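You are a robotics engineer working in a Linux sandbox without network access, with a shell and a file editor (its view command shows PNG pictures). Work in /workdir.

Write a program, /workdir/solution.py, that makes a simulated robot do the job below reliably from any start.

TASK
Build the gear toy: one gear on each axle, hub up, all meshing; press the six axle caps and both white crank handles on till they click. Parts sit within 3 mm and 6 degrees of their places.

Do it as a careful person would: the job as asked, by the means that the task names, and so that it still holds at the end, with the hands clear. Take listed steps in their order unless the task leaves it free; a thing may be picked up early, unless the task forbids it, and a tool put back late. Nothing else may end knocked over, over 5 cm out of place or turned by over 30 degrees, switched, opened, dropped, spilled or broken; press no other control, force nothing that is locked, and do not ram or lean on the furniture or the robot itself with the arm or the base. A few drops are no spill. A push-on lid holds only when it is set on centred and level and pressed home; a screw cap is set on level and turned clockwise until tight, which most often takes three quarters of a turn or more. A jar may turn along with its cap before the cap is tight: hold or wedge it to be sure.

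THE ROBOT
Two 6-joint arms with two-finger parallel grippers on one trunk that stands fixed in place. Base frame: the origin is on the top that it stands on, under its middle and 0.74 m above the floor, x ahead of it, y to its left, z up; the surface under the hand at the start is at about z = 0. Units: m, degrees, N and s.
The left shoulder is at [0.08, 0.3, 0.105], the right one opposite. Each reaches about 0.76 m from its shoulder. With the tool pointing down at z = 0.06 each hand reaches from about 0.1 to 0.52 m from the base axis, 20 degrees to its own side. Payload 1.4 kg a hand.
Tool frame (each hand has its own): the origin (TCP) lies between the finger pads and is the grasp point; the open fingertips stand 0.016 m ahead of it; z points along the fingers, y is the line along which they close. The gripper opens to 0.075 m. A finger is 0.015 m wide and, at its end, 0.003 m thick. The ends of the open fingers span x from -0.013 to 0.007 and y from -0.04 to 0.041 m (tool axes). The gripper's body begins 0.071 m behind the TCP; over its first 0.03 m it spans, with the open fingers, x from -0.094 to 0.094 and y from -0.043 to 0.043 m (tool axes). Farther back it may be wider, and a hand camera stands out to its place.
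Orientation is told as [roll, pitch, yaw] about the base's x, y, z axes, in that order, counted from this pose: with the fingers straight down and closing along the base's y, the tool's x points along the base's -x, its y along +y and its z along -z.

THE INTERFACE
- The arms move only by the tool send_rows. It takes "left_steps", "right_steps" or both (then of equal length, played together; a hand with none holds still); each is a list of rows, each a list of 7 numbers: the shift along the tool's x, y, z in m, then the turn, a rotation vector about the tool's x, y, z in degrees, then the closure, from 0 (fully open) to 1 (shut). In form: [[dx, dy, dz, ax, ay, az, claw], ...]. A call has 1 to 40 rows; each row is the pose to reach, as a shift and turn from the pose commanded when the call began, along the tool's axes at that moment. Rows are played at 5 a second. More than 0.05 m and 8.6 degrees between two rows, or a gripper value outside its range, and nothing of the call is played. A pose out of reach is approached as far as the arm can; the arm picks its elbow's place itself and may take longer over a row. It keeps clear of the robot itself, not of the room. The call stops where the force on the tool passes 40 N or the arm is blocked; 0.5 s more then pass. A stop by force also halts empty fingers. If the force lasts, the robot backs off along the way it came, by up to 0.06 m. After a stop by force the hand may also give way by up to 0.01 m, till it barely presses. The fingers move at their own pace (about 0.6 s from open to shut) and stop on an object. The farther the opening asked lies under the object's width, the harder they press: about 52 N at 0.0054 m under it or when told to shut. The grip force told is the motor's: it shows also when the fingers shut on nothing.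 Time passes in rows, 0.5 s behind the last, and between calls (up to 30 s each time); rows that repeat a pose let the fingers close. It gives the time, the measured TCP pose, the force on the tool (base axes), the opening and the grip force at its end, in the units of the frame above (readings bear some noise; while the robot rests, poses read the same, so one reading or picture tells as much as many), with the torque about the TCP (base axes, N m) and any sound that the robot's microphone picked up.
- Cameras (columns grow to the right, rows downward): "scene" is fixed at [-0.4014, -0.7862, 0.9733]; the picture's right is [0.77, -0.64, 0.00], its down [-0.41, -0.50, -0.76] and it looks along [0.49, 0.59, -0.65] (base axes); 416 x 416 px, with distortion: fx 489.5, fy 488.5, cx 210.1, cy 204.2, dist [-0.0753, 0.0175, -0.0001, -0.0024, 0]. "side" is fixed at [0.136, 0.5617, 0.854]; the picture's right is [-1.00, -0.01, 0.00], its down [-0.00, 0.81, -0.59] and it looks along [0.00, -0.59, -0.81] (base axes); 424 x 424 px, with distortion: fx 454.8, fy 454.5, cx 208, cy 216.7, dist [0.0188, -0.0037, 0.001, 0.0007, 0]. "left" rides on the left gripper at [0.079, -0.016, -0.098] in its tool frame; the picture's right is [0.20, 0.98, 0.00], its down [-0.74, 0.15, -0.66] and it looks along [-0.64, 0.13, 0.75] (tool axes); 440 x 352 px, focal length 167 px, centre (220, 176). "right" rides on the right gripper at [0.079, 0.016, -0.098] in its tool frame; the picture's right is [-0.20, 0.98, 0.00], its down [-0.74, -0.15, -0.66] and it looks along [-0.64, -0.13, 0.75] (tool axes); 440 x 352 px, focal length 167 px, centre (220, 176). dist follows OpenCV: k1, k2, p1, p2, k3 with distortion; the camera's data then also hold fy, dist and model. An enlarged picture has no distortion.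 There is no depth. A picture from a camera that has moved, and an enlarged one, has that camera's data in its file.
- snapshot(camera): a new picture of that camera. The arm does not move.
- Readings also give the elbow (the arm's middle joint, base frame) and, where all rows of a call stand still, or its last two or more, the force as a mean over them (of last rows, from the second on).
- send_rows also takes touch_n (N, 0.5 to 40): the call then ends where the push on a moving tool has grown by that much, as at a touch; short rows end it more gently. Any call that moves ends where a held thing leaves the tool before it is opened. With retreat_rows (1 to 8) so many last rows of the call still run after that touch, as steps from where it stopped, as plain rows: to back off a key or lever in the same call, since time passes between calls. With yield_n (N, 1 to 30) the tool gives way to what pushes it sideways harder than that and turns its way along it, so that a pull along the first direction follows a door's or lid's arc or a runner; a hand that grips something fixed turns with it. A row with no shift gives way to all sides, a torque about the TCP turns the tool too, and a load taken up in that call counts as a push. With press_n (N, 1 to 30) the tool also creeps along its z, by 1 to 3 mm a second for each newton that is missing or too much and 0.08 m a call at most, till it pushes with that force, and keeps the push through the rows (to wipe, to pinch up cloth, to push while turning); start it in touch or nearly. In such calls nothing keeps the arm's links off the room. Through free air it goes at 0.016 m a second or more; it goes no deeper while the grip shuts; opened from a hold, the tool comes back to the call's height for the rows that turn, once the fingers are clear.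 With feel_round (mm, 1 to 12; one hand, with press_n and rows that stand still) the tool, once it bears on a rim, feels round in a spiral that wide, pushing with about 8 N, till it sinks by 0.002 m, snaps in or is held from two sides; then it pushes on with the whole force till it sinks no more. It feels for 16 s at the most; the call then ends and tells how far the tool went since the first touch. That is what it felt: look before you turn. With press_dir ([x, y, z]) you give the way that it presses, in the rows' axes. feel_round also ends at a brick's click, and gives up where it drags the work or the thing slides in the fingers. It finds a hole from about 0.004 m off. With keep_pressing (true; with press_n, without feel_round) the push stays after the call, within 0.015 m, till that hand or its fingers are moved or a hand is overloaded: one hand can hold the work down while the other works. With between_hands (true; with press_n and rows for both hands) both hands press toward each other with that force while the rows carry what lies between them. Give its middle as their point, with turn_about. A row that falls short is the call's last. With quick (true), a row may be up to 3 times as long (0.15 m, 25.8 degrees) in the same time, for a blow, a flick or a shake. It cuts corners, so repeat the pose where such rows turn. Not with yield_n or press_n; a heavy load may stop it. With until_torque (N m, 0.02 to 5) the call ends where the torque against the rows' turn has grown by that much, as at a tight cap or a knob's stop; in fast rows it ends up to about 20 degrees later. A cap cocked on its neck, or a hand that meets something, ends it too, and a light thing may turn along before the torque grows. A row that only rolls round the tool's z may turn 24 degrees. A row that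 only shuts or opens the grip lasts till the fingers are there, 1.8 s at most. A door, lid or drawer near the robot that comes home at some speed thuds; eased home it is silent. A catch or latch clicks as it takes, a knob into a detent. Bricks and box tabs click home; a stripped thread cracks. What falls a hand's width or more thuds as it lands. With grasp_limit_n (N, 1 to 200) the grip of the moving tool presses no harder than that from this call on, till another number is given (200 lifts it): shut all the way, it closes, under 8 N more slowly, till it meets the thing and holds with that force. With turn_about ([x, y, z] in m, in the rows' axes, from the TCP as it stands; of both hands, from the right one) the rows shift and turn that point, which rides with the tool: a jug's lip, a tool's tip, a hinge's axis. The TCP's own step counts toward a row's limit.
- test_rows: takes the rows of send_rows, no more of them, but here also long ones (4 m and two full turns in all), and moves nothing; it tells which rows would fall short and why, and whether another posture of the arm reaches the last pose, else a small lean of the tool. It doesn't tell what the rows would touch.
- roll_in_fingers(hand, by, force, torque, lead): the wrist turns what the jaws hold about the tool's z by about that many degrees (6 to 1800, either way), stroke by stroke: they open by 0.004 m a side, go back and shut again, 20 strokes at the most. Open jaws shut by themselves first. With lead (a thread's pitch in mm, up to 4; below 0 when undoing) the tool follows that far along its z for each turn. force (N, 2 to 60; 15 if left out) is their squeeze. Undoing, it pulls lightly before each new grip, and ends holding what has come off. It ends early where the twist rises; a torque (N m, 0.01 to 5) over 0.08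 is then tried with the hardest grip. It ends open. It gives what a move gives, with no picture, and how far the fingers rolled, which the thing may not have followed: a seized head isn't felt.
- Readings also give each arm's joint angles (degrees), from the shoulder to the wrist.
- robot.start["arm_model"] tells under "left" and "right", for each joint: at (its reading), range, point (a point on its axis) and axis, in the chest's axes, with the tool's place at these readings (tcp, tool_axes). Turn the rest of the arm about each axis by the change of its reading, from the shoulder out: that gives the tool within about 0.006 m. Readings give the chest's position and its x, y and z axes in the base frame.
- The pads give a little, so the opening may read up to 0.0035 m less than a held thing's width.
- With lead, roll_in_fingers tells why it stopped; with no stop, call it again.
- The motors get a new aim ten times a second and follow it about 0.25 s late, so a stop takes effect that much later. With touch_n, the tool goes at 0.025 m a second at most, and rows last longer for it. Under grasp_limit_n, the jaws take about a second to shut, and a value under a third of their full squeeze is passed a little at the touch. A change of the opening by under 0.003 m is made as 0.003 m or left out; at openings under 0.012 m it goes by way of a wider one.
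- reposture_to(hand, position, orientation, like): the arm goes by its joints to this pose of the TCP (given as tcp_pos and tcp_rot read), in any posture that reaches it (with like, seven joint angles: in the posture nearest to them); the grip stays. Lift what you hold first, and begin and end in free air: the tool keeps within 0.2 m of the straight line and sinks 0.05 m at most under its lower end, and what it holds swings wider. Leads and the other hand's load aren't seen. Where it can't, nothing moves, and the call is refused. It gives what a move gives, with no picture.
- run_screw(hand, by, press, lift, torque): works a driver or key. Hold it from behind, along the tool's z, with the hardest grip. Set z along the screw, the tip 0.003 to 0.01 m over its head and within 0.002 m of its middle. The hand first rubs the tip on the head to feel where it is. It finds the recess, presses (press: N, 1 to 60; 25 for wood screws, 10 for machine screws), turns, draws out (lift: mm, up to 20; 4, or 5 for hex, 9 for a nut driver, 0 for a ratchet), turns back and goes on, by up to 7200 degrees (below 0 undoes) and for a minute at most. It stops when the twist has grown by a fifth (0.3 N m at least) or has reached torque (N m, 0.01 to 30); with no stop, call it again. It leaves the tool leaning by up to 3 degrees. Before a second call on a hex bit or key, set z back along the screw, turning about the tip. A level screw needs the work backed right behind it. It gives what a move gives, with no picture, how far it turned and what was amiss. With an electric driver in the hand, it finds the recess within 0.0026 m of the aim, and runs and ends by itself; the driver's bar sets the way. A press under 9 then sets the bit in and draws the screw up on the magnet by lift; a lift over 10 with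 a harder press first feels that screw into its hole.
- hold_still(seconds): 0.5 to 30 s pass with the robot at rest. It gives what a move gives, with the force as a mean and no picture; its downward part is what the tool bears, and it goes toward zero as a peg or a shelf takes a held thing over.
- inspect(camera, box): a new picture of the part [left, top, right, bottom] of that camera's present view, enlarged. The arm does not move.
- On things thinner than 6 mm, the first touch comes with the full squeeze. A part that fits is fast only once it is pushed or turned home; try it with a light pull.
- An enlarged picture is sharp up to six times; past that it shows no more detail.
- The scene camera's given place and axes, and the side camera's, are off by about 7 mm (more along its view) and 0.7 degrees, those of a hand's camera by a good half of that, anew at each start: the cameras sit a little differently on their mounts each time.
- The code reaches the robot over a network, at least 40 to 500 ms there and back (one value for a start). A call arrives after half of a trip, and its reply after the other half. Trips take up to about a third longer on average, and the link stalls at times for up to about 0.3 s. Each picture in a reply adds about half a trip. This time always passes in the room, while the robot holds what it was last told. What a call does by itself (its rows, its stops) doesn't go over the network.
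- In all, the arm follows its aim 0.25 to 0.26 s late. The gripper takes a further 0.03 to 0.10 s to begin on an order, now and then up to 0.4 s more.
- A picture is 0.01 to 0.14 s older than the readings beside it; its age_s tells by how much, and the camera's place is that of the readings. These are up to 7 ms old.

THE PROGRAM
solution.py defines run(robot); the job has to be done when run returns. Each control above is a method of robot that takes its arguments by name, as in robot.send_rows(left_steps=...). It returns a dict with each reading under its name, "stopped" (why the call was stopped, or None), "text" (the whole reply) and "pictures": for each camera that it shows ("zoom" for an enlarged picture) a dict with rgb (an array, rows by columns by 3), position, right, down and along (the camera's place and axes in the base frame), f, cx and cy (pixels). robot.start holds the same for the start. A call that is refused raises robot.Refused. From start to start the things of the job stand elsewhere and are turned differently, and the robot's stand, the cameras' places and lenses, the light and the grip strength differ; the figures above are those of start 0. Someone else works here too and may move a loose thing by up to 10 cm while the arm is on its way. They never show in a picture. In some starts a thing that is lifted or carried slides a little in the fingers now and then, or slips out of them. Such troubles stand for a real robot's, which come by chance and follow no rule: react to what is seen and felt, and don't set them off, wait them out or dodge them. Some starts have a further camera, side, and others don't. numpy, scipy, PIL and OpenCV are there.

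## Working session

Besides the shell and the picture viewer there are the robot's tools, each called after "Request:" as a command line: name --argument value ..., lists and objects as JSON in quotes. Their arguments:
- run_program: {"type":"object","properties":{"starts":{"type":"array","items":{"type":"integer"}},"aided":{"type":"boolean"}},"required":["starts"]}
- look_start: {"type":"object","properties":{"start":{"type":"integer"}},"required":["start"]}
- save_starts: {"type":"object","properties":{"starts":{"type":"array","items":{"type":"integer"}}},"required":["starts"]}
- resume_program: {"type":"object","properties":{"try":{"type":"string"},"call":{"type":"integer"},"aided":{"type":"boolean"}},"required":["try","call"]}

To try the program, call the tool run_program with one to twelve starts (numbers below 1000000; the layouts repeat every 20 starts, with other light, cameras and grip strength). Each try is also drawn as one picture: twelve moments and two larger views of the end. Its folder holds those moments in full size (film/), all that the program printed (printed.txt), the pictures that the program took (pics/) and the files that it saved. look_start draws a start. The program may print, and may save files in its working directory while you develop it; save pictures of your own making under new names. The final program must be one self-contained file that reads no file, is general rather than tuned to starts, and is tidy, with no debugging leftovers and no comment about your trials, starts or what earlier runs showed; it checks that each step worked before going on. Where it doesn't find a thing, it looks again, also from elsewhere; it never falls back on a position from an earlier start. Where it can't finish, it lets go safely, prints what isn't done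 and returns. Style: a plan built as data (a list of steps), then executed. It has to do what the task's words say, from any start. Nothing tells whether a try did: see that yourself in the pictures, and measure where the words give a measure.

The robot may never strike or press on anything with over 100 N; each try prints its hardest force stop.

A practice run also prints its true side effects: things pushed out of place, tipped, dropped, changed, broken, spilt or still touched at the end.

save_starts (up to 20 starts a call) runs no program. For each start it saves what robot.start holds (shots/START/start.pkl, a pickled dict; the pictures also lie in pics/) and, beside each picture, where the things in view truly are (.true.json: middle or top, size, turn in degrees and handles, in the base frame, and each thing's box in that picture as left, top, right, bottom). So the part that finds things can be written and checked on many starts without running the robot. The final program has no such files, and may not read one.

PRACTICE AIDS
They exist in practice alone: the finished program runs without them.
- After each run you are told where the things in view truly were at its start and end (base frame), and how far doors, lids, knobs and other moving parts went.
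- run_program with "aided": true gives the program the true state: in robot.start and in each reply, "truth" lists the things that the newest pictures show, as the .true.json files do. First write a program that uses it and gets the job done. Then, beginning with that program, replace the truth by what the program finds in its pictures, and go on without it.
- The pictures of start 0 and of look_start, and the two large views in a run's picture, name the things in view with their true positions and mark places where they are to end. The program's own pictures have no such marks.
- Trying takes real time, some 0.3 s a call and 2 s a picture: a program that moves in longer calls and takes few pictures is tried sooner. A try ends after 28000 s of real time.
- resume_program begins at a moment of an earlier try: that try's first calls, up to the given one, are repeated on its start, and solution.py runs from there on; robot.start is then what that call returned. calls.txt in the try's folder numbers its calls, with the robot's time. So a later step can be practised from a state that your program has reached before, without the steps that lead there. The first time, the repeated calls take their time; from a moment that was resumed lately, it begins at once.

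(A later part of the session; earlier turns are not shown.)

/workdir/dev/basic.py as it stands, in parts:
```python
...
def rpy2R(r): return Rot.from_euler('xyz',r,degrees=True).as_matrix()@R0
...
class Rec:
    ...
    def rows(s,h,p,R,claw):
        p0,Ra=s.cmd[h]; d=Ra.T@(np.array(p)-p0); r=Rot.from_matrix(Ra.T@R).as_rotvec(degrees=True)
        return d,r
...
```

```bash
cd /workdir; grep wall runs/*/printed.txt; cat runs/004*/printed.txt | cut -c1-170
```

```text
runs/004_start0/printed.txt:wall 1798214721.6216912
runs/004_start0/printed.txt:wall 1798214812.8327162 91.21102547645569
runs/004_start1/printed.txt:wall 1798214723.014098
runs/004_start1/printed.txt:wall 1798214812.933199 89.91910171508789
runs/004_start7/printed.txt:wall 1798214721.022566
runs/004_start7/printed.txt:wall 1798214809.3001142 88.27754855155945
runs/004_start9/printed.txt:wall 1798214721.141558
runs/004_start9/printed.txt:wall 1798214816.607163 95.46560573577881
wall 1798214721.6216912
right t 1.2 goal [ 0.36 -0.3   0.17] err [0.9 3.1 1.6] [ 0.4  0.3 -0.1] [0.3, 8.0, 0.0, 84.5, 77.8, 89.7, 0.5] None
right t 3.3 goal [ 0.316 -0.007  0.119] err [-2.9 -4.1  1.4] [-0.5 -0.2 -0.4] [42.0, 24.9, 0.0, 75.7, 69.2, 75.9, 6.3] None
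right t 5.0 goal [ 0.344 -0.083  0.143] err [-0.9 -1.  -0.1] [ 0.6  0.1 -0.8] [43.6, 27.9, 0.0, 66.4, 84.2, 103.9, 1.2] None
right t 6.5 goal [ 0.3   -0.03   0.128] err [ 2.1 -0.2 -3.9] [-0.9  0.2  0.2] [47.3, 15.7, 0.0, 86.1, 63.7, 91.5, 13.0] None
right t 9.7 goal [ 0.288 -0.103  0.155] err [ 0.9  3.3 -2.5] [ 0.6  0.4 -0.4] [52.4, 4.3, 0.0, 95.1, 73.6, 97.5, -60.4] None
right t 11.2 goal [ 0.357 -0.039  0.142] err [-5.3 -0.7 -1. ] [ 0.   0.6 -0. ] [51.1, 18.0, 0.0, 82.0, 66.9, 98.5, -61.7] None
right t 12.7 goal [ 0.316 -0.124  0.147] err [ 4.8  3.2 -2.5] [-0.3 -0.4  0.3] [37.3, 8.9, 0.0, 89.4, 75.4, 82.4, -59.8] None
right t 14.2 goal [ 0.274 -0.066  0.138] err [ 0.2  0.5 -2. ] [0.2 0.5 0.4] [59.8, 13.4, 0.0, 89.4, 74.7, 103.4, -41.4] None
right t 15.9 goal [ 0.323 -0.104  0.16 ] err [ 0.5 -1.4 -1.9] [-0.2 -0.4  0.5] [41.1, 13.3, 0.0, 81.4, 77.3, 90.6, -34.2] None
right t 17.7 goal [ 0.283 -0.025  0.151] err [ 2.6 -0.5 -2.6] [-0.6 -0.  -0.7] [51.6, 12.5, 0.0, 84.7, 68.8, 82.1, -43.0] None
right t 20.4 goal [ 0.287 -0.129  0.161] err [ 1.1 -0.8  0.1] [-0.1 -0.6  0.8] [31.1, 13.0, 0.0, 82.4, 85.0, 79.6, -2.5] None
right t 22.2 goal [ 0.295 -0.139  0.149] err [0.1 1.4 0.8] [-0.1  0.5  0.3] [26.9, 11.3, 0.0, 87.3, 81.4, 83.1, 24.9] None
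right t 24.3 goal [ 0.289 -0.05   0.158] err [-1.9 -3.7 -0. ] [-0.5  0.1 -0.9] [40.1, 11.3, 0.0, 85.0, 70.6, 74.9, -2.1] None
right t 27.0 goal [ 0.351 -0.081  0.145] err [-1.3  0.1  1.9] [ 0.5  0.1 -0.4] [49.0, 23.7, 0.0, 73.7, 81.0, 104.5, -50.6] None
right t 28.8 goal [ 0.344 -0.016  0.15 ] err [  3.8 -44.1  -1. ] [-13.7   3.5  63.4] [47.6, 32.4, 0.0, 58.9, 87.4, 102.9, -18.9] None
right t 29.7 goal [ 0.36 -0.3   0.17] err [ -2.6 234.9 -20.6] [-18.6   3.9  63.9] [46.2, 33.1, 0.0, 57.6, 87.6, 103.0, -19.7] None
left t 30.9 goal [0.36 0.3  0.17] err [ 1.8 -2.8 -1.1] [-0.2 -0.3  0.2] [0.4, 7.4, 0.0, 85.7, 76.5, 89.9, 0.6] None
left t 32.7 goal [ 0.345 -0.071  0.16 ] err [  5.5 203.6   8. ] [ 3.4  0.1 43.9] [29.1, 14.5, 0.0, 77.6, 77.2, 86.3, -6.8] None
left t 34.2 goal [ 0.332 -0.055  0.134] err [ -0.7 189.1   6.6] [ 4.   0.1 42.6] [26.5, 7.0, 0.0, 93.3, 66.2, 82.1, 5.7] None
left t 35.1 goal [0.28  0.009 0.133] err [ 40.6 127.6   8.4] [-15.6   4.1  41. ] [28.4, 6.3, 0.0, 93.7, 68.3, 84.9, 7.7] None
left t 36.8 goal [0.348 0.008 0.159] err [ 18.9 178.   -4.2] [-15.3   3.3  41.4] [15.6, 6.8, 0.0, 90.5, 68.0, 73.2, -30.7] None
left t 39.9 goal [ 0.36  -0.046  0.125] err [ 53.8 189.   10.2] [-15.    3.4  40.4] [8.6, 14.0, 0.0, 93.8, 53.5, 63.4, 45.3] None
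left t 42.2 goal [ 0.333 -0.062  0.133] err [ 70.1 179.   17.2] [-16.    3.9  41.7] [20.9, 23.9, 0.0, 70.6, 72.5, 74.5, 5.6] None
left t 43.8 goal [0.323 0.038 0.154] err [  6.5 147.4  -7.5] [-14.9   3.8  41.5] [14.9, -0.6, 0.0, 100.9, 64.1, 74.2, -4.9] None
left t 45.2 goal [ 0.28  -0.052  0.127] err [ 73.2 144.7  19.2] [-15.1   3.9  41.1] [25.0, 7.8, 0.0, 94.2, 56.9, 73.8, 24.0] None
left t 48.0 goal [0.357 0.028 0.157] err [  2.7 174.3 -13. ] [-15.2   4.6  40.5] [6.8, 4.3, 0.0, 97.2, 70.4, 83.1, 69.3] None
left t 52.1 goal [ 0.332 -0.01   0.115] err [ 39.1 161.6   2.2] [-14.8   3.9  42.1] [25.6, 4.4, 0.0, 102.3, 52.2, 82.1, -32.6] None
left t 53.4 goal [0.316 0.03  0.128] err [ 14.6 143.1  -9. ] [-14.9   4.7  41.2] [27.8, 3.3, 0.0, 101.8, 63.2, 87.3, -28.6] None
left t 56.5 goal [ 0.357 -0.024  0.128] err [ 35.7 182.5   4.1] [-15.3   4.1  40.2] [17.4, 7.9, 0.0, 95.5, 57.4, 89.1, 48.0] None
left t 58.2 goal [ 0.287 -0.025  0.124] err [ 61.1 137.2  12.3] [-15.2   3.7  40.8] [25.5, 1.4, 0.0, 102.5, 60.1, 89.4, 84.6] None
left t 59.5 goal [0.326 0.017 0.141] err [ 22.2 155.7  -3.8] [-14.9   3.8  41.5] [6.2, -2.3, 0.0, 110.2, 57.8, 70.2, 71.0] None
left t 62.0 goal [0.36 0.3  0.17] err [-172.9  106.7  -67.5] [-15.7   2.9  41.3] [-51.1, -14.0, 0.0, 122.7, 71.6, 76.6, -8.5] None
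wall 1798214812.8327162 91.21102547645569
wall 1798214723.014098
right t 1.1 goal [ 0.36 -0.3   0.17] err [1.6 2.5 0.7] [ 0.6 -0.   0. ] [0.1, 7.7, 0.0, 85.0, 77.2, 89.5, 0.2] None
right t 3.7 goal [0.316 0.093 0.119] err [ 1.8 -0.8  4. ] [ 0.3 -0.8 -0.8] [51.1, 52.7, 0.0, 28.7, 87.1, 76.1, 7.7] None
right t 4.6 goal [0.344 0.017 0.143] err [-27.1  75.4 -20.2] [25.5 17.1 -7.3] [51.2, 52.7, 0.0, 28.8, 87.0, 76.1, 7.7] None
right t 6.1 goal [0.3   0.07  0.128] err [-17.7  78.5   5.3] [24.3 17.7 -7.3] [53.8, 35.3, 0.0, 63.2, 53.2, 66.5, 28.8] None
right t 9.2 goal [ 0.288 -0.003  0.155] err [-26.   75.1 -20.4] [24.7 18.6 -7.6] [58.7, 20.1, 0.0, 79.6, 59.6, 71.3, -52.1] None
right t 10.7 goal [0.357 0.061 0.142] err [-23.9  72.7  -8.9] [25.7 17.9 -6.2] [55.9, 37.1, 0.0, 55.8, 60.0, 72.6, -50.2] None
right t 12.2 goal [ 0.316 -0.024  0.147] err [-33.3  80.3 -35.9] [24.5 17.8 -6.5] [48.2, 22.6, 0.0, 83.7, 56.0, 54.0, -47.8] None
right t 13.7 goal [0.274 0.034 0.138] err [-23.1  80.8   7.6] [25.9 17.9 -6.4] [64.1, 33.4, 0.0, 56.6, 70.7, 78.0, -35.0] None
right t 15.3 goal [ 0.323 -0.004  0.16 ] err [-26.   71.1 -35.4] [23.8 17.9 -6.9] [49.2, 29.8, 0.0, 68.9, 63.8, 62.8, -23.8] None
right t 16.8 goal [0.283 0.075 0.151] err [-14.   64.9  11.9] [24.5 17.9 -7.9] [55.9, 29.1, 0.0, 65.7, 53.8, 57.1, -28.1] None
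right t 19.4 goal [ 0.287 -0.029  0.161] err [-26.4  77.7 -31.9] [24.7 17.4 -6.3] [44.0, 29.6, 0.0, 75.0, 67.3, 49.7, 7.1] None
right t 21.1 goal [ 0.295 -0.039  0.149] err [-36.8  82.8 -34.5] [25.1 19.  -6.4] [42.2, 26.9, 0.0, 84.5, 61.6, 52.3, 35.9] None
right t 23.2 goal [0.289 0.05  0.158] err [-16.   65.    3.5] [24.5 18.  -7.8] [48.0, 27.4, 0.0, 74.1, 49.0, 48.9, 16.2] None
right t 25.9 goal [0.351 0.019 0.145] err [-29.1  73.4 -28.5] [25.2 18.6 -7.6] [55.2, 44.3, 0.0, 44.1, 78.6, 76.4, -44.3] None
right t 27.2 goal [0.344 0.084 0.15 ] err [-23.3  16.9 -24.2] [15.4 -0.8 77.4] [54.7, 53.4, 0.0, 25.4, 88.2, 76.0, -30.9] None
right t 28.1 goal [ 0.36 -0.3   0.17] err [-30.2 397.7 -48.4] [10.4 -3.  86.4] [53.6, 53.6, 0.0, 26.0, 87.3, 75.9, -30.9] None
left t 29.3 goal [0.36 0.3  0.17] err [ 3.6 -4.   0.8] [-0.4 -0.6  0. ] [0.5, 7.6, 0.0, 85.1, 76.7, 89.7, 0.6] None
left t 30.6 goal [0.345 0.029 0.16 ] err [ 13.7 199.1   7.3] [ 5.7 -1.5 50.6] [14.3, 7.8, 0.0, 85.8, 75.4, 89.7, -6.6] None
left t 32.1 goal [0.332 0.045 0.134] err [  8.9 174.3  11.4] [ 4.3 -2.  48.2] [11.8, -0.4, 0.0, 100.1, 64.8, 84.0, 5.3] None
left t 33.2 goal [0.28  0.109 0.133] err [ 46.3 115.7  14.4] [-12.4  -4.3  45.2] [15.0, -1.6, 0.0, 100.3, 68.2, 91.1, 9.8] None
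left t 34.9 goal [0.348 0.108 0.159] err [  5.8 159.9   2.7] [-12.   -0.4  44.7] [2.9, 1.2, 0.0, 94.5, 70.6, 76.9, -29.3] None
left t 38.1 goal [0.36  0.054 0.125] err [ 46.2 177.5  11.7] [-11.5   0.1  43.9] [-4.1, 7.3, 0.0, 99.9, 55.4, 67.1, 44.5] None
left t 40.4 goal [0.333 0.038 0.133] err [ 77.5 176.3  19.5] [-12.4  -3.5  46. ] [8.6, 15.8, 0.0, 80.3, 69.4, 80.2, 5.8] None
left t 41.9 goal [0.323 0.138 0.154] err [  0.4 131.2  -0.4] [-11.9  -1.   44.7] [0.0, -6.1, 0.0, 103.9, 66.9, 78.0, -4.3] None
left t 43.4 goal [0.28  0.048 0.127] err [ 63.2 150.3  13.9] [-7.1 -0.8 45.1] [11.7, -1.0, 0.0, 102.6, 61.3, 81.0, 21.3] None
left t 46.1 goal [0.357 0.128 0.157] err [-11.4 156.9  -3. ] [-12.6   0.   43.5] [-7.4, -1.8, 0.0, 100.4, 73.2, 86.5, 70.0] None
left t 50.2 goal [0.332 0.09  0.115] err [ 44.3 155.1  17.7] [-13.2  -4.2  47.6] [12.5, -3.0, 0.0, 106.8, 52.4, 87.4, -30.5] None
left t 51.5 goal [0.316 0.13  0.128] err [ 30.3 127.2   8.2] [-15.6  -6.2  46.9] [13.5, -3.3, 0.0, 105.3, 61.2, 92.3, -24.4] None
left t 54.6 goal [0.357 0.076 0.128] err [ 19.3 170.9   7.6] [-11.    1.8  42.3] [5.3, 1.8, 0.0, 100.4, 61.5, 92.9, 46.9] None
left t 56.3 goal [0.287 0.075 0.124] err [ 47.  125.2  13.4] [-10.7   0.6  43.5] [13.4, -7.4, 0.0, 109.4, 64.7, 93.4, 84.2] None
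left t 57.6 goal [0.326 0.117 0.141] err [ 10.7 140.4   5.7] [-11.9  -0.9  44.7] [-9.3, -9.9, 0.0, 113.6, 62.2, 73.7, 70.1] None
left t 59.5 goal [0.36 0.3  0.17] err [-130.   109.3  -35.3] [-12.8  -0.1  44.8] [-42.8, -11.7, 0.0, 113.0, 72.9, 78.7, 3.8] None
wall 1798214812.933199 89.91910171508789
wall 1798214721.022566
right t 1.2 goal [ 0.36 -0.3   0.17] err [0.5 1.7 1.9] [ 0.3 -0.3 -0. ] [0.1, 7.2, 0.0, 85.2, 77.2, 89.7, 0.2] None
right t 3.5 goal [0.316 0.043 0.119] err [ 2.3 -0.3  1.7] [ 0.  -0.4 -0.6] [46.8, 36.3, 0.0, 58.1, 74.6, 75.8, 7.0] None
right t 5.0 goal [ 0.344 -0.033  0.143] err [-1.8  9.1 -8.2] [ 3.9  1.9 -1.4] [48.6, 37.7, 0.0, 52.1, 87.3, 100.5, 1.0] None
right t 6.6 goal [0.3   0.02  0.128] err [-1.   8.  -3.4] [ 2.6  1.9 -0.4] [51.7, 24.2, 0.0, 74.8, 64.7, 88.1, 14.1] None
right t 9.9 goal [ 0.288 -0.053  0.155] err [-1.9 11.3 -6.7] [ 3.9  2.1 -1.1] [57.2, 11.4, 0.0, 87.4, 72.2, 94.2, -61.0] None
right t 11.6 goal [0.357 0.011 0.142] err [-8.8  8.  -1.9] [ 3.7  2.4 -0.6] [55.1, 25.7, 0.0, 70.9, 68.1, 95.1, -61.3] None
right t 13.1 goal [ 0.316 -0.074  0.147] err [-2.2 13.3 -7.1] [3.5 1.2 0.2] [44.0, 14.8, 0.0, 83.2, 74.2, 78.6, -59.4] None
right t 14.6 goal [ 0.274 -0.016  0.138] err [-6.8 10.2 -1.7] [ 4.2  1.8 -0.3] [64.4, 20.9, 0.0, 78.7, 75.0, 100.6, -41.4] None
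right t 16.3 goal [ 0.323 -0.054  0.16 ] err [-5.   8.7 -9.3] [ 2.9  1.8 -0. ] [47.1, 20.9, 0.0, 72.9, 77.5, 86.9, -33.5] None
right t 17.9 goal [0.283 0.025 0.151] err [-1.   7.8  1.1] [ 3.5  1.6 -1.3] [55.8, 20.7, 0.0, 73.5, 69.2, 78.7, -41.8] None
right t 20.5 goal [ 0.287 -0.079  0.161] err [-2.7 10.6 -9.2] [3.1 1.4 0. ] [38.8, 20.8, 0.0, 74.7, 84.2, 75.9, -1.3] None
right t 22.2 goal [ 0.295 -0.089  0.149] err [-6.4 11.  -9.3] [3.3 2.5 0.3] [35.2, 17.9, 0.0, 81.9, 79.8, 79.2, 25.7] None
right t 24.3 goal [ 0.289 -0.     0.158] err [-4.7  2.7 -1.8] [ 2.8  1.8 -1.4] [45.4, 19.1, 0.0, 76.2, 69.9, 71.7, -0.4] None
right t 27.0 goal [ 0.351 -0.031  0.145] err [-4.5  7.4 -5.8] [ 3.6  2.4 -1.4] [53.4, 31.9, 0.0, 62.1, 83.0, 100.9, -50.9] None
right t 28.3 goal [0.344 0.034 0.15 ] err [ -0.2 -44.8  -6.5] [-12.8   2.1  79.1] [53.1, 37.3, 0.0, 51.9, 87.3, 100.3, -33.7] None
right t 29.2 goal [ 0.36 -0.3   0.17] err [ -8.4 286.4 -26.4] [-17.9   2.1  83.9] [52.1, 38.0, 0.0, 50.6, 87.6, 100.3, -33.7] None
left t 30.4 goal [0.36 0.3  0.17] err [-1.1 -2.3 -0.6] [-0.4  0.3  0. ] [0.2, 7.4, 0.0, 85.6, 77.3, 89.7, 0.3] None
left t 31.9 goal [ 0.345 -0.021  0.16 ] err [  7.8 190.4   6.3] [ 4.   0.2 45.3] [23.4, 11.4, 0.0, 81.7, 76.5, 86.8, -7.1] None
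left t 33.5 goal [ 0.332 -0.005  0.134] err [  1.7 175.3   5.7] [ 4.3  0.3 44.2] [20.4, 3.8, 0.0, 97.0, 65.8, 82.3, 5.3] None
left t 34.5 goal [0.28  0.059 0.133] err [ 33.8 113.5   9.1] [-13.4   2.2  42. ] [23.8, 2.6, 0.0, 97.4, 69.8, 87.3, 9.0] None
left t 36.2 goal [0.348 0.058 0.159] err [ 10.5 165.6   1.6] [-12.8   1.5  42.5] [10.7, 3.8, 0.0, 92.1, 70.3, 75.9, -29.8] None
left t 39.4 goal [0.36  0.004 0.125] err [ 46.6 182.   10.8] [-12.1   1.9  41.9] [3.1, 10.1, 0.0, 97.2, 55.4, 66.2, 44.6] None
left t 41.8 goal [ 0.333 -0.012  0.133] err [ 62.  169.6  18.3] [-13.7   1.7  42.6] [16.5, 18.7, 0.0, 77.1, 72.0, 77.1, 5.6] None
left t 43.3 goal [0.323 0.088 0.154] err [ -2.6 136.7  -3. ] [-12.2   2.6  42.4] [8.9, -3.6, 0.0, 102.2, 67.5, 76.7, -4.8] None
left t 44.8 goal [ 0.28  -0.002  0.127] err [ 67.5 131.7  20.6] [-12.1   2.   42.2] [20.9, 3.8, 0.0, 97.4, 59.3, 76.7, 24.2] None
left t 47.5 goal [0.357 0.078 0.157] err [ -5.4 164.3  -7.3] [-12.8   2.5  41.6] [0.8, 1.1, 0.0, 98.5, 72.8, 85.9, 69.6] None
left t 51.6 goal [0.332 0.04  0.115] err [ 30.1 153.6   5.7] [-12.4   2.2  42.9] [20.7, 0.4, 0.0, 105.3, 54.6, 84.4, -32.5] None
left t 53.0 goal [0.316 0.08  0.128] err [  6.3 130.8  -5.6] [-12.5   2.9  42.1] [22.8, 0.2, 0.0, 104.4, 65.5, 89.7, -27.3] None
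left t 56.1 goal [0.357 0.026 0.128] err [ 27.1 171.7   6.7] [-12.8   2.5  41.5] [12.9, 4.4, 0.0, 98.3, 59.6, 92.0, 48.5] None
left t 57.8 goal [0.287 0.025 0.124] err [ 54.7 126.9  15.7] [-13.    1.5  42.2] [20.9, -3.3, 0.0, 105.8, 62.5, 92.0, 85.2] None
left t 59.2 goal [0.326 0.067 0.141] err [ 13.2 145.3   3.4] [-12.6   1.5  42.3] [-0.2, -6.8, 0.0, 111.6, 61.4, 72.8, 70.3] None
left t 61.3 goal [0.36 0.3  0.17] err [-149.7  110.2  -46.5] [-12.9   1.2  42.1] [-45.9, -13.2, 0.0, 116.7, 72.7, 78.6, -2.2] None
wall 1798214809.3001142 88.27754855155945
wall 1798214721.141558
right t 1.2 goal [ 0.36 -0.3   0.17] err [0.7 2.5 2.5] [0.3 0.3 0.1] [0.3, 7.9, 0.0, 84.3, 78.1, 89.8, 0.3] None
right t 3.7 goal [0.33  0.023 0.119] err [ 2.5 -0.5  2.7] [-0.  -0.7 -0.5] [43.6, 34.2, 0.0, 61.4, 73.4, 75.9, 6.8] None
right t 5.3 goal [ 0.358 -0.053  0.143] err [ 0.  12.1 -2.9] [ 5.   0.8 -1.3] [45.2, 36.4, 0.0, 52.9, 86.5, 100.4, 1.2] None
right t 6.9 goal [0.314 0.    0.128] err [-2.3  7.4 -3.6] [ 2.8  1.8 -0.5] [48.4, 22.1, 0.0, 77.7, 63.9, 88.0, 14.4] None
right t 10.1 goal [ 0.302 -0.073  0.155] err [-2.6  8.4 -7.5] [ 3.5  2.2 -1. ] [53.1, 10.2, 0.0, 89.0, 72.4, 94.2, -61.1] None
right t 11.7 goal [ 0.371 -0.009  0.142] err [-9.2  6.6 -0.5] [ 3.9  2.1 -0.3] [51.8, 24.1, 0.0, 73.0, 67.6, 94.8, -61.6] None
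right t 13.3 goal [ 0.33  -0.094  0.147] err [-2.  10.1 -9.7] [ 3.3  1.5 -0.2] [39.6, 14.3, 0.0, 84.4, 74.1, 78.5, -59.4] None
right t 14.9 goal [ 0.288 -0.036  0.138] err [-4.5  8.8 -1.4] [ 4.2  1.9 -0.4] [60.2, 19.3, 0.0, 80.6, 74.8, 100.2, -41.5] None
right t 16.7 goal [ 0.337 -0.074  0.16 ] err [-4.2  6.6 -3.7] [3.6 0.8 0.2] [43.0, 19.2, 0.0, 74.0, 77.3, 87.1, -33.9] None
right t 18.4 goal [0.297 0.005 0.151] err [-0.6  6.9 -1.1] [ 3.   1.8 -1.1] [52.3, 19.2, 0.0, 75.9, 69.0, 78.7, -42.2] None
right t 21.0 goal [ 0.301 -0.099  0.161] err [-1.8  9.9 -3.5] [3.8 0.3 0.1] [34.3, 19.1, 0.0, 75.6, 84.0, 75.9, -1.4] None
right t 22.8 goal [ 0.309 -0.109  0.149] err [-4.9 10.3 -8.3] [3.5 2.2 0. ] [30.4, 17.4, 0.0, 82.4, 79.9, 79.2, 25.7] None
right t 25.0 goal [ 0.303 -0.02   0.158] err [-4.3  1.4  0.2] [ 3.1  1.8 -1.4] [41.4, 17.4, 0.0, 77.9, 69.9, 71.3, -0.8] None
right t 27.8 goal [ 0.365 -0.051  0.145] err [-4.5  6.4 -2.7] [ 3.7  2.2 -1.1] [49.9, 30.9, 0.0, 63.1, 83.0, 100.9, -51.2] None
right t 29.5 goal [0.358 0.014 0.15 ] err [  0.6 -41.8  -6.6] [-11.9   1.9  74.1] [49.5, 36.8, 0.0, 52.5, 86.5, 100.3, -29.1] None
right t 30.6 goal [ 0.36 -0.3   0.17] err [ 10.  270.  -26.4] [-16.5   1.3  76.1] [48.1, 37.8, 0.0, 50.8, 86.4, 100.1, -29.8] None
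left t 31.7 goal [0.36 0.3  0.17] err [ 0.1 -2.1 -0.9] [ 0.  -0.1  0. ] [0.4, 7.2, 0.0, 85.9, 76.8, 90.1, 0.4] None
left t 33.3 goal [ 0.359 -0.041  0.16 ] err [  2.7 195.8   7. ] [ 4.1 -0.3 44.1] [25.2, 14.4, 0.0, 77.9, 77.0, 87.2, -6.9] None
left t 34.9 goal [ 0.346 -0.025  0.134] err [ -7.2 176.9   6. ] [ 4.1  0.  41.5] [23.1, 6.4, 0.0, 94.1, 65.9, 82.1, 4.9] None
left t 36.0 goal [0.294 0.039 0.133] err [ 33.  114.5   6.9] [-15.3   2.7  38.9] [25.3, 5.8, 0.0, 94.5, 68.1, 85.4, 7.3] None
left t 37.8 goal [0.362 0.038 0.159] err [ 11.6 163.5  -0.5] [-14.8   2.2  39.9] [13.0, 7.5, 0.0, 88.8, 69.3, 73.8, -30.6] None
left t 41.0 goal [ 0.374 -0.016  0.125] err [ 44.6 177.4   9.2] [-14.5   2.6  38.8] [5.9, 13.9, 0.0, 93.8, 54.2, 63.9, 44.6] None
left t 43.4 goal [ 0.347 -0.032  0.133] err [ 60.5 166.7  18.2] [-15.7   2.8  39.9] [18.4, 23.1, 0.0, 71.5, 72.5, 74.8, 5.0] None
left t 45.0 goal [0.337 0.068 0.154] err [  0.6 139.2  -6.2] [-14.6   2.7  39.6] [10.7, -0.1, 0.0, 100.0, 65.0, 74.3, -6.2] None
left t 46.6 goal [ 0.294 -0.022  0.127] err [ 62.  132.5  21.9] [-14.8   3.1  39.2] [22.2, 6.7, 0.0, 94.7, 58.0, 73.8, 23.3] None
left t 49.4 goal [0.371 0.058 0.157] err [ -4.  162.3 -11.7] [-15.    3.2  38.8] [3.7, 4.7, 0.0, 96.3, 70.7, 83.6, 68.9] None
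left t 53.6 goal [0.346 0.02  0.115] err [ 29.8 149.6   4.5] [-14.7   2.9  40.3] [22.6, 3.8, 0.0, 102.3, 52.9, 82.1, -33.2] None
left t 55.1 goal [0.33  0.06  0.128] err [  6.9 132.7  -6.4] [-14.4   3.6  39.1] [24.1, 3.2, 0.0, 101.4, 64.2, 87.7, -29.6] None
left t 58.3 goal [0.371 0.006 0.128] err [ 27.2 169.4   5.5] [-15.3   3.1  38.8] [14.7, 7.8, 0.0, 95.3, 57.8, 89.4, 47.8] None
left t 60.1 goal [0.301 0.005 0.124] err [ 52.3 126.1  14.2] [-15.2   2.5  39.1] [22.3, 0.2, 0.0, 103.4, 60.2, 89.5, 83.9] None
left t 61.5 goal [0.34  0.047 0.141] err [ 13.4 145.1  -2.5] [-14.5   2.8  40. ] [2.6, -2.4, 0.0, 109.7, 58.8, 70.6, 70.4] None
left t 63.7 goal [0.36 0.3  0.17] err [-149.9   98.8  -60. ] [-15.    1.7  39.5] [-44.9, -13.4, 0.0, 120.3, 70.8, 76.6, -3.7] None
wall 1798214816.607163 95.46560573577881
```

```bash
cd /workdir; mkdir -p src; cat > src/a_math.py <<'EOF'
"""Builds the gear toy: six gears on their axles, then the axle caps, then the crank handles."""
import itertools
from dataclasses import dataclass, field

import cv2
import numpy as np

MM = 1e-3
DEG = np.pi / 180
X, Y, Z = np.eye(3)
HANDS = ("left", "right")
TOOL_DOWN = np.diag([-1.0, 1.0, -1.0])


# ---------------------------------------------------------------- rigid motions

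def unit(v):
    v = np.asarray(v, float)
    return v / np.maximum(np.linalg.norm(v, axis=-1, keepdims=True), 1e-12)


def rot(vector):
    return cv2.Rodrigues(np.asarray(vector, float).reshape(3, 1))[0]


def rot_vector(R):
    return cv2.Rodrigues(np.ascontiguousarray(R))[0].ravel()


def rot_between(a, b):
    """The smallest rotation that takes the unit vector a to the unit vector b."""
    axis = np.cross(a, b)
    if np.linalg.norm(axis) < 1e-9:
        return np.eye(3) if a @ b > 0 else rot(np.pi * unit(np.cross(a, X if abs(a[0]) < 0.9 else Y)))
    return rot(unit(axis) * angle_between(a, b))


def angle_between(a, b):
    return np.arctan2(np.linalg.norm(np.cross(a, b)), np.dot(a, b))


def pose(R=None, p=(0, 0, 0)):
    T = np.eye(4)
    T[:3, :3] = np.eye(3) if R is None else R
    T[:3, 3] = p
    return T


def inverse(T):
    return pose(T[:3, :3].T, -T[:3, :3].T @ T[:3, 3])


def apply(T, points):
    return np.asarray(points) @ T[:3, :3].T + T[:3, 3]


def shifted(T, shift):
    return pose(T[:3, :3], T[:3, 3] + shift)


def turned(T, R, about):
    """T, turned by R about a point."""
    return pose(R @ T[:3, :3], about + R @ (T[:3, 3] - about))


def nudged(T, step):
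    """T, shifted by step[:3] and turned about its own origin by step[3:]."""
    return pose(rot(step[3:]) @ T[:3, :3], T[:3, 3] + step[:3])


def difference(A, B):
    """The step for which nudged(B, step) is A."""
    return np.r_[A[:3, 3] - B[:3, 3], rot_vector(A[:3, :3] @ B[:3, :3].T)]


def wrapped(angle, period=2 * np.pi):
    return (angle + period / 2) % period - period / 2


def heading(v):
    return np.arctan2(v[1], v[0])


def level(angle):
    return np.stack([np.cos(angle), np.sin(angle), np.zeros_like(angle)], -1)
EOF
cat > src/b_kin.py <<'EOF'


# ---------------------------------------------------------------- arm kinematics

class Linkage:
    """One arm's geometry. All joint angles are zero with the upper arm upright and the tool down."""

    MOVING = (0, 1, 3, 4, 5, 6)
    ZERO = np.array([0, 0, 90, 90, 90, 0]) * DEG
    AXES = np.array([Z, Y, Y, Y, X, Z])

    def __init__(self, model, chest):
        def listed(key):
            return np.array([model[key][i] for i in self.MOVING], float)

        points, axes = listed("point") + chest, unit(listed("axis"))
        tcp = np.array(model["tcp"]) + chest
        for i, angle in enumerate(self.ZERO - listed("at") * DEG):
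            R = rot(axes[i] * angle)
            points[i + 1:] = points[i] + (points[i + 1:] - points[i]) @ R.T
            axes[i + 1:] = axes[i + 1:] @ R.T
            tcp = points[i] + R @ (tcp - points[i])
        self.signs = np.sign((axes * self.AXES).sum(1))
        self.limits = np.sort((listed("range") * DEG - self.ZERO[:, None]) * self.signs[:, None], axis=1)
        wrist = np.array([points[5, 0], points[0, 1], points[4, 2]])
        points[4] = points[5] = wrist
        self.foot = points[0]
        self.links = np.diff(np.vstack([points, tcp]), axis=0) * [1, 0, 1]

    def frames(self, q):
        """The joints' places and axes, and the tool's pose."""
        R, p, places, axes = np.eye(3), self.foot, [], []
        for angle, axis, link in zip(q, self.AXES, self.links):
            places.append(p)
            axes.append(R @ axis)
            R = R @ rot(axis * angle)
            p = p + R @ link
        return np.array(places), np.array(axes), pose(R @ TOOL_DOWN, p)

    def forward(self, q):
        return self.frames(q)[2]

    def jacobian(self, q, point=None):
        places, axes, T = self.frames(q)
        point = T[:3, 3] if point is None else point
        return np.hstack([np.cross(axes, point - places), axes]).T

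    def solve(self, T):
        """The joint angles for a tool pose, whatever their limits; None beyond the arm's length."""
        R = T[:3, :3] @ TOOL_DOWN
        wrist = T[:3, 3] - R @ self.links[5] - self.foot
        swing = heading(wrist)
        M = rot(-Z * swing) @ R
        pitch = np.arctan2(M[0, 2], M[2, 2])
        lean, roll = -np.arcsin(np.clip(M[1, 2], -1, 1)), np.arctan2(M[1, 0], M[1, 1])
        target = np.array([np.hypot(*wrist[:2]), 0, wrist[2]]) - self.links[0] - rot(Y * pitch) @ self.links[3]
        upper, fore, reach = (np.hypot(v[0], v[2]) for v in (self.links[1], self.links[2], target))
        if not abs(upper - fore) < reach < upper + fore:
            return None
        bend = np.arccos((reach ** 2 - upper ** 2 - fore ** 2) / (2 * upper * fore))
        upper_zero, fore_zero, aim = (np.arctan2(v[0], v[2]) for v in (self.links[1], self.links[2], target))
        shoulder = aim - np.arctan2(fore * np.sin(bend), upper + fore * np.cos(bend)) - upper_zero
        elbow = bend - (fore_zero - upper_zero)
        return np.array([swing, shoulder, elbow, pitch - shoulder - elbow, lean, roll])

    def margin(self, q):
        """How far the joints are from their nearest limit."""
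        if q is None:
            return -np.pi
        return min((q - self.limits[:, 0]).min(), (self.limits[:, 1] - q).min())
EOF
cat > dev/load.py <<'EOF'
import glob
for _f in sorted(glob.glob('/workdir/src/*.py')):
    exec(compile(open(_f).read(),_f,'exec'))
import pickle, json, os, sys, time
np.set_printoptions(precision=4,suppress=True,linewidth=170)
def start_of(s): return pickle.load(open(f'/workdir/shots/{s}/start.pkl','rb'))
EOF
cat > dev/t_kin.py <<'EOF'
from load import *
from basic import rpy2R
d=start_of(0)
L={h:Linkage(d['arm_model'][h],np.array(d['chest position'])) for h in HANDS}
print(L['left'].links,L['left'].limits/DEG,L['left'].signs,L['right'].signs,L['left'].foot)
log=pickle.load(open('/workdir/runs/004_start0/log.pkl','rb'))
E=[]
for n,k,r,x in log:
    if n=='send_rows':
        for h in HANDS:
            T=pose(rpy2R(r[h+'_tcp_rot']),r[h+'_tcp_pos']); q=L[h].solve(T)
            qr=(np.array(r[h+'_joint angles'])[list(Linkage.MOVING)]*DEG-Linkage.ZERO)*L[h].signs
            E.append(np.r_[(q-qr)/DEG,np.abs(L[h].forward(q)-T).max()])
print(np.abs(E).max(0))
l=L['right']
for tilt in (0,10,20,30,40,60,-10,-20,-30):
    s=''
    for z in (0.015,0.04,0.07,0.1,0.13,0.17,0.22,0.3):
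        ok=[r for r in np.arange(0.05,0.8,0.005) if l.margin(l.solve(pose(rot(-Y*tilt*DEG)@TOOL_DOWN,l.foot*[1,1,0]+[r,0,z])))>3*DEG]
        s+=' z%.3f %s'%(z,'%.2f-%.2f'%(ok[0],ok[-1]) if ok else '   --    ')
    print('%3d'%tilt,s)
for n,k,r,x in log:
    if n=='send_rows' and ('short' in r['text'] or 'reach' in r['text']): print([l for l in r['text'].split('\n') if not l.startswith(('left_','right_','chest'))], list(r.keys())[-6:]); break
# camera in the tool frame
for h in HANDS:
  C=[]
  for n,k,r,x in log:
    if n=='inspect' and k['camera']==h:
        p=r['pictures']['zoom']; s=x['state']; T=pose(rpy2R(s[h+'_tcp_rot']),s[h+'_tcp_pos'])
        C.append(inverse(T)@pose(np.array([p['right'],p['down'],p['along']]).T,p['position']))
  print(np.mean(C,0)[:3],np.std(C,0).max())
EOF
cd dev; python3 t_kin.py
```

```text
[[ 0.02   -0.      0.0409]
 [ 0.      0.      0.2641]
 [ 0.2449 -0.      0.06  ]
 [ 0.      0.     -0.0739]
 [ 0.      0.      0.    ]
 [-0.044  -0.     -0.1664]] [[-173.  148.]
 [ -88.  118.]
 [ -88.   85.]
 [-178.   -2.]
 [ -88.   88.]
 [-118.  118.]] [-1.  1.  1.  1.  1.  1.] [ 1.  1.  1.  1. -1. -1.] [0.0601 0.2999 0.064 ]
[0.1456 0.1139 0.193  0.1293 0.1154 0.1273 0.    ]
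  0  z0.015 0.05-0.46 z0.040 0.05-0.45 z0.070 0.05-0.42 z0.100 0.05-0.40 z0.130 0.09-0.36 z0.170    --     z0.220    --     z0.300    --    
 10  z0.015 0.05-0.51 z0.040 0.05-0.50 z0.070 0.05-0.48 z0.100 0.05-0.46 z0.130 0.07-0.44 z0.170 0.12-0.38 z0.220    --     z0.300    --    
 20  z0.015 0.05-0.55 z0.040 0.05-0.54 z0.070 0.05-0.53 z0.100 0.05-0.52 z0.130 0.07-0.50 z0.170 0.09-0.47 z0.220 0.16-0.40 z0.300    --    
 30  z0.015 0.07-0.59 z0.040 0.05-0.59 z0.070 0.05-0.57 z0.100 0.05-0.56 z0.130 0.06-0.55 z0.170 0.07-0.52 z0.220 0.11-0.48 z0.300    --    
 40  z0.015 0.11-0.64 z0.040 0.10-0.63 z0.070 0.08-0.62 z0.100 0.07-0.61 z0.130 0.07-0.59 z0.170 0.07-0.57 z0.220 0.08-0.53 z0.300 0.16-0.45
 60  z0.015 0.28-0.71 z0.040 0.24-0.71 z0.070 0.17-0.70 z0.100 0.16-0.69 z0.130 0.14-0.68 z0.170 0.12-0.67 z0.220 0.12-0.64 z0.300 0.12-0.58
-10  z0.015 0.05-0.40 z0.040 0.05-0.38 z0.070 0.05-0.35 z0.100 0.06-0.31 z0.130 0.14-0.23 z0.170    --     z0.220    --     z0.300    --    
-20  z0.015 0.05-0.34 z0.040 0.05-0.32 z0.070 0.05-0.28 z0.100 0.08-0.21 z0.130    --     z0.170    --     z0.220    --     z0.300    --    
-30  z0.015 0.05-0.28 z0.040 0.05-0.25 z0.070 0.05-0.20 z0.100    --     z0.130    --     z0.170    --     z0.220    --     z0.300    --    
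['time: 28.8', 'right hand out of reach, approached as far as the arm can: row 5 (row 5: joint 4 at its end (1 is at the shoulder); short by 0.004 m and 4.0 degrees)', "right joints allow a turn about the tool's z of: [140.0, -100.0]"] ['right hand out of reach, approached as far as the arm can', "right joints allow a turn about the tool's z of", 'chest position', 'chest axes', 'truth', 'pictures']
[[ 0.2033 -0.7388 -0.6424  0.0784]
 [ 0.9791  0.1525  0.1346 -0.0162]
 [-0.0015 -0.6564  0.7544 -0.0978]] 0.0007298567973559087
[[-0.2025 -0.7381 -0.6436  0.0782]
 [ 0.9793 -0.1536 -0.132   0.0159]
 [-0.0014 -0.657   0.7539 -0.0985]] 0.0007512229228247739
```

```bash
cd /workdir; cat > dev/rec.py <<'EOF'
from load import *
from basic import rpy2R
class Rec:
    def __init__(s,robot):
        s.robot=robot; st=robot.start; s.log=[]; s.last=st
        s.L={h:Linkage(st['arm_model'][h],np.array(st['chest position'])) for h in HANDS}
        s.cmd={h:s.read(h) for h in HANDS}
        s.claw={'left':0,'right':0}
        s.log.append(('start',{},st,None)); s.truth=st.get('truth')
    def read(s,h): return pose(rpy2R(s.last[h+'_tcp_rot']),s.last[h+'_tcp_pos'])
    def call(s,name,tag=None,**k):
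        r=getattr(s.robot,name)(**k)
        if 'time' in r: s.last=r
        s.log.append((name,k,r,dict(tag=tag,state={a:b for a,b in s.last.items() if a not in('pictures','truth','text')},cmd=dict(s.cmd))))
        return r
    def send(s,h,poses,tag=None,**k):
        T0=s.cmd[h]; rows=[]
        for T in poses:
            D=inverse(T0)@T; rows.append([float(v) for v in list(D[:3,3])+list(rot_vector(D[:3,:3])/DEG)+[s.claw[h]]])
        s.cmd[h]=poses[-1]
        r=s.call('send_rows',tag=tag,**{h+'_steps':rows},**k)
        if r['stopped'] or 'out of reach' in r['text']:
            print('STOP',r['stopped'],[l for l in r['text'].split('\n') if not l.startswith(('left_','right_','chest','right joints','left joints'))]); s.cmd[h]=s.read(h)
        return r
    def go(s,h,T,hold=1,v=0.04,w=7,**k):
        l=s.L[h]; q0=l.solve(s.cmd[h]); q1=l.solve(T)
        if l.margin(q1)<1.5*DEG: print('unreachable',T[:3,3]); return None
        d=difference(T,s.cmd[h]); n=int(max(np.linalg.norm(d[:3])/v,np.abs(q1-q0).max()/DEG/w))+1
        while True:
            P=[l.forward(q0+(q1-q0)*i/n) for i in range(n+1)]
            D=np.array([difference(a,b) for a,b in zip(P[1:],P)])
            if np.linalg.norm(D[:,:3],axis=1).max()<0.048 and np.linalg.norm(D[:,3:],axis=1).max()<8.3*DEG: break
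            n+=1
        return s.send(h,P[1:]+[T]*hold,**k)
    def aimed(s,h,p,tilt,spin=0,lean=0,at=(0,0,0)):
        az=heading(np.array(p)-s.L[h].foot)
        R=rot(Z*az)@rot(-Y*tilt*DEG)@rot(X*lean*DEG)@rot(Z*spin*DEG)@TOOL_DOWN
        return pose(R,np.array(p)-R@np.array(at,float))
    def zoom(s,cam,u,v,z,tag=None):
        W,H=(440,352) if cam in('left','right') else s.robot.start['pictures'][cam]['rgb'].shape[1::-1]
        w,h=W/z,H/z; u=np.clip(u,w/2,W-w/2); v=np.clip(v,h/2,H-h/2)
        return s.call('inspect',tag=tag,camera=cam,box=[float(u-w/2),float(v-h/2),float(u+w/2),float(v+h/2)])
    def things(s,r):
        T=r['truth']; return T['things'] if isinstance(T,dict) else T
    def closeup(s,h,p,tag,z=6):
        r=s.call('snapshot',tag=tag,camera=h)
        t=min(s.things(r),key=lambda t:np.linalg.norm(np.array(t['centre'])-p))
        if 'box' not in t: print('no box',tag); return
        b=t['box']; z=min(z,352/(1.25*max(b[2]-b[0],b[3]-b[1])))
        return s.zoom(h,(b[0]+b[2])/2,(b[1]+b[3])/2,z,tag)
    def save(s): pickle.dump(s.log,open('log.pkl','wb'))
EOF
cat > solution.py <<'EOF'
import sys; sys.path.insert(0,'/workdir/dev')
from rec import *
def run(robot):
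    r=Rec(robot); T=r.things(robot.start)
    b=np.array([t for t in T if t['name']=='gear toy base'][0]['centre'])
    park={h:r.aimed(h,[0.28,0.36*sg,0.17],15) for h,sg in (('right',-1),('left',1))}
    rng=np.random.default_rng(int(abs(T[1]['centre'][0])*1000))
    try:
      for h in HANDS: r.go(h,park[h])
      for h,sg in (('right',-1),('left',1)):
        # fingers
        for c in (0,0.5,0.75,1,0):
            r.claw[h]=c; r.send(h,[r.cmd[h]]*4); r.zoom(h,220,176,1,'fing'); r.zoom(h,220,165,3,'fing')
        for t in T:
            if t['name'] not in ('toy gear','axle cap','crank handle'): continue
            p=np.array(t['centre'])
            if (p[1]>0)!=(sg>0) or np.hypot(*(p-r.L[h].foot)[:2])<0.2: continue
            for tilt,at in ((5,(0.02,0,0.085)),(32,(-0.035,0,0.08))):
                G=r.aimed(h,p,tilt,rng.uniform(-20,20),rng.uniform(-5,5),at)
                if G[2,3]<0.085: G[2,3]=0.085
                if r.go(h,G) is not None: r.closeup(h,p,t['name'])
        for i in range(14):
            bb=[t for t in r.things(r.call('snapshot',camera='scene')) if t['name']=='gear toy base'][0]['centre'] if i%7==0 else bb
            for k in range(50):
                G=r.aimed(h,np.array(bb)*[1,1,0]+[rng.uniform(-0.05,0.03),rng.uniform(-0.08,0.08),rng.uniform(0.11,0.17)],rng.uniform(5,35),rng.uniform(-70,70),rng.uniform(-15,15))
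                if r.L[h].margin(r.L[h].solve(G))>4*DEG: break
            r.go(h,G); r.zoom(h,220,176,1,'base'); r.zoom(h,220,110,2,'base')
            if i%3==0: r.zoom(h,220,110,5,'base')
        r.go(h,park[h])
      # the gripper from outside
      r.go('right',r.aimed('right',[0.36,-0.13,0.11],12,-50))
      for spin in (0,):
        G=pose(rot(Z*-95*DEG)@rot(-Y*40*DEG)@TOOL_DOWN,[0.3,0.08,0.17]); r.go('left',G); r.zoom('left',220,176,1,'grip'); r.zoom('left',220,150,2,'grip')
      r.go('left',park['left'])
      # small steps
      h='right'; G=r.aimed(h,[0.36,-0.05,0.11],20); r.go(h,G)
      for ax in range(3):
        for d in (1,2,3,4,5,6,5,4,3,2,1,0,-1,-2,-3,-4,-5,-6,0):
            r.send(h,[shifted(G,np.eye(3)[ax]*d*MM)]*2,tag='step')
    finally:
        r.save()
EOF
```

```text
(no output)
```

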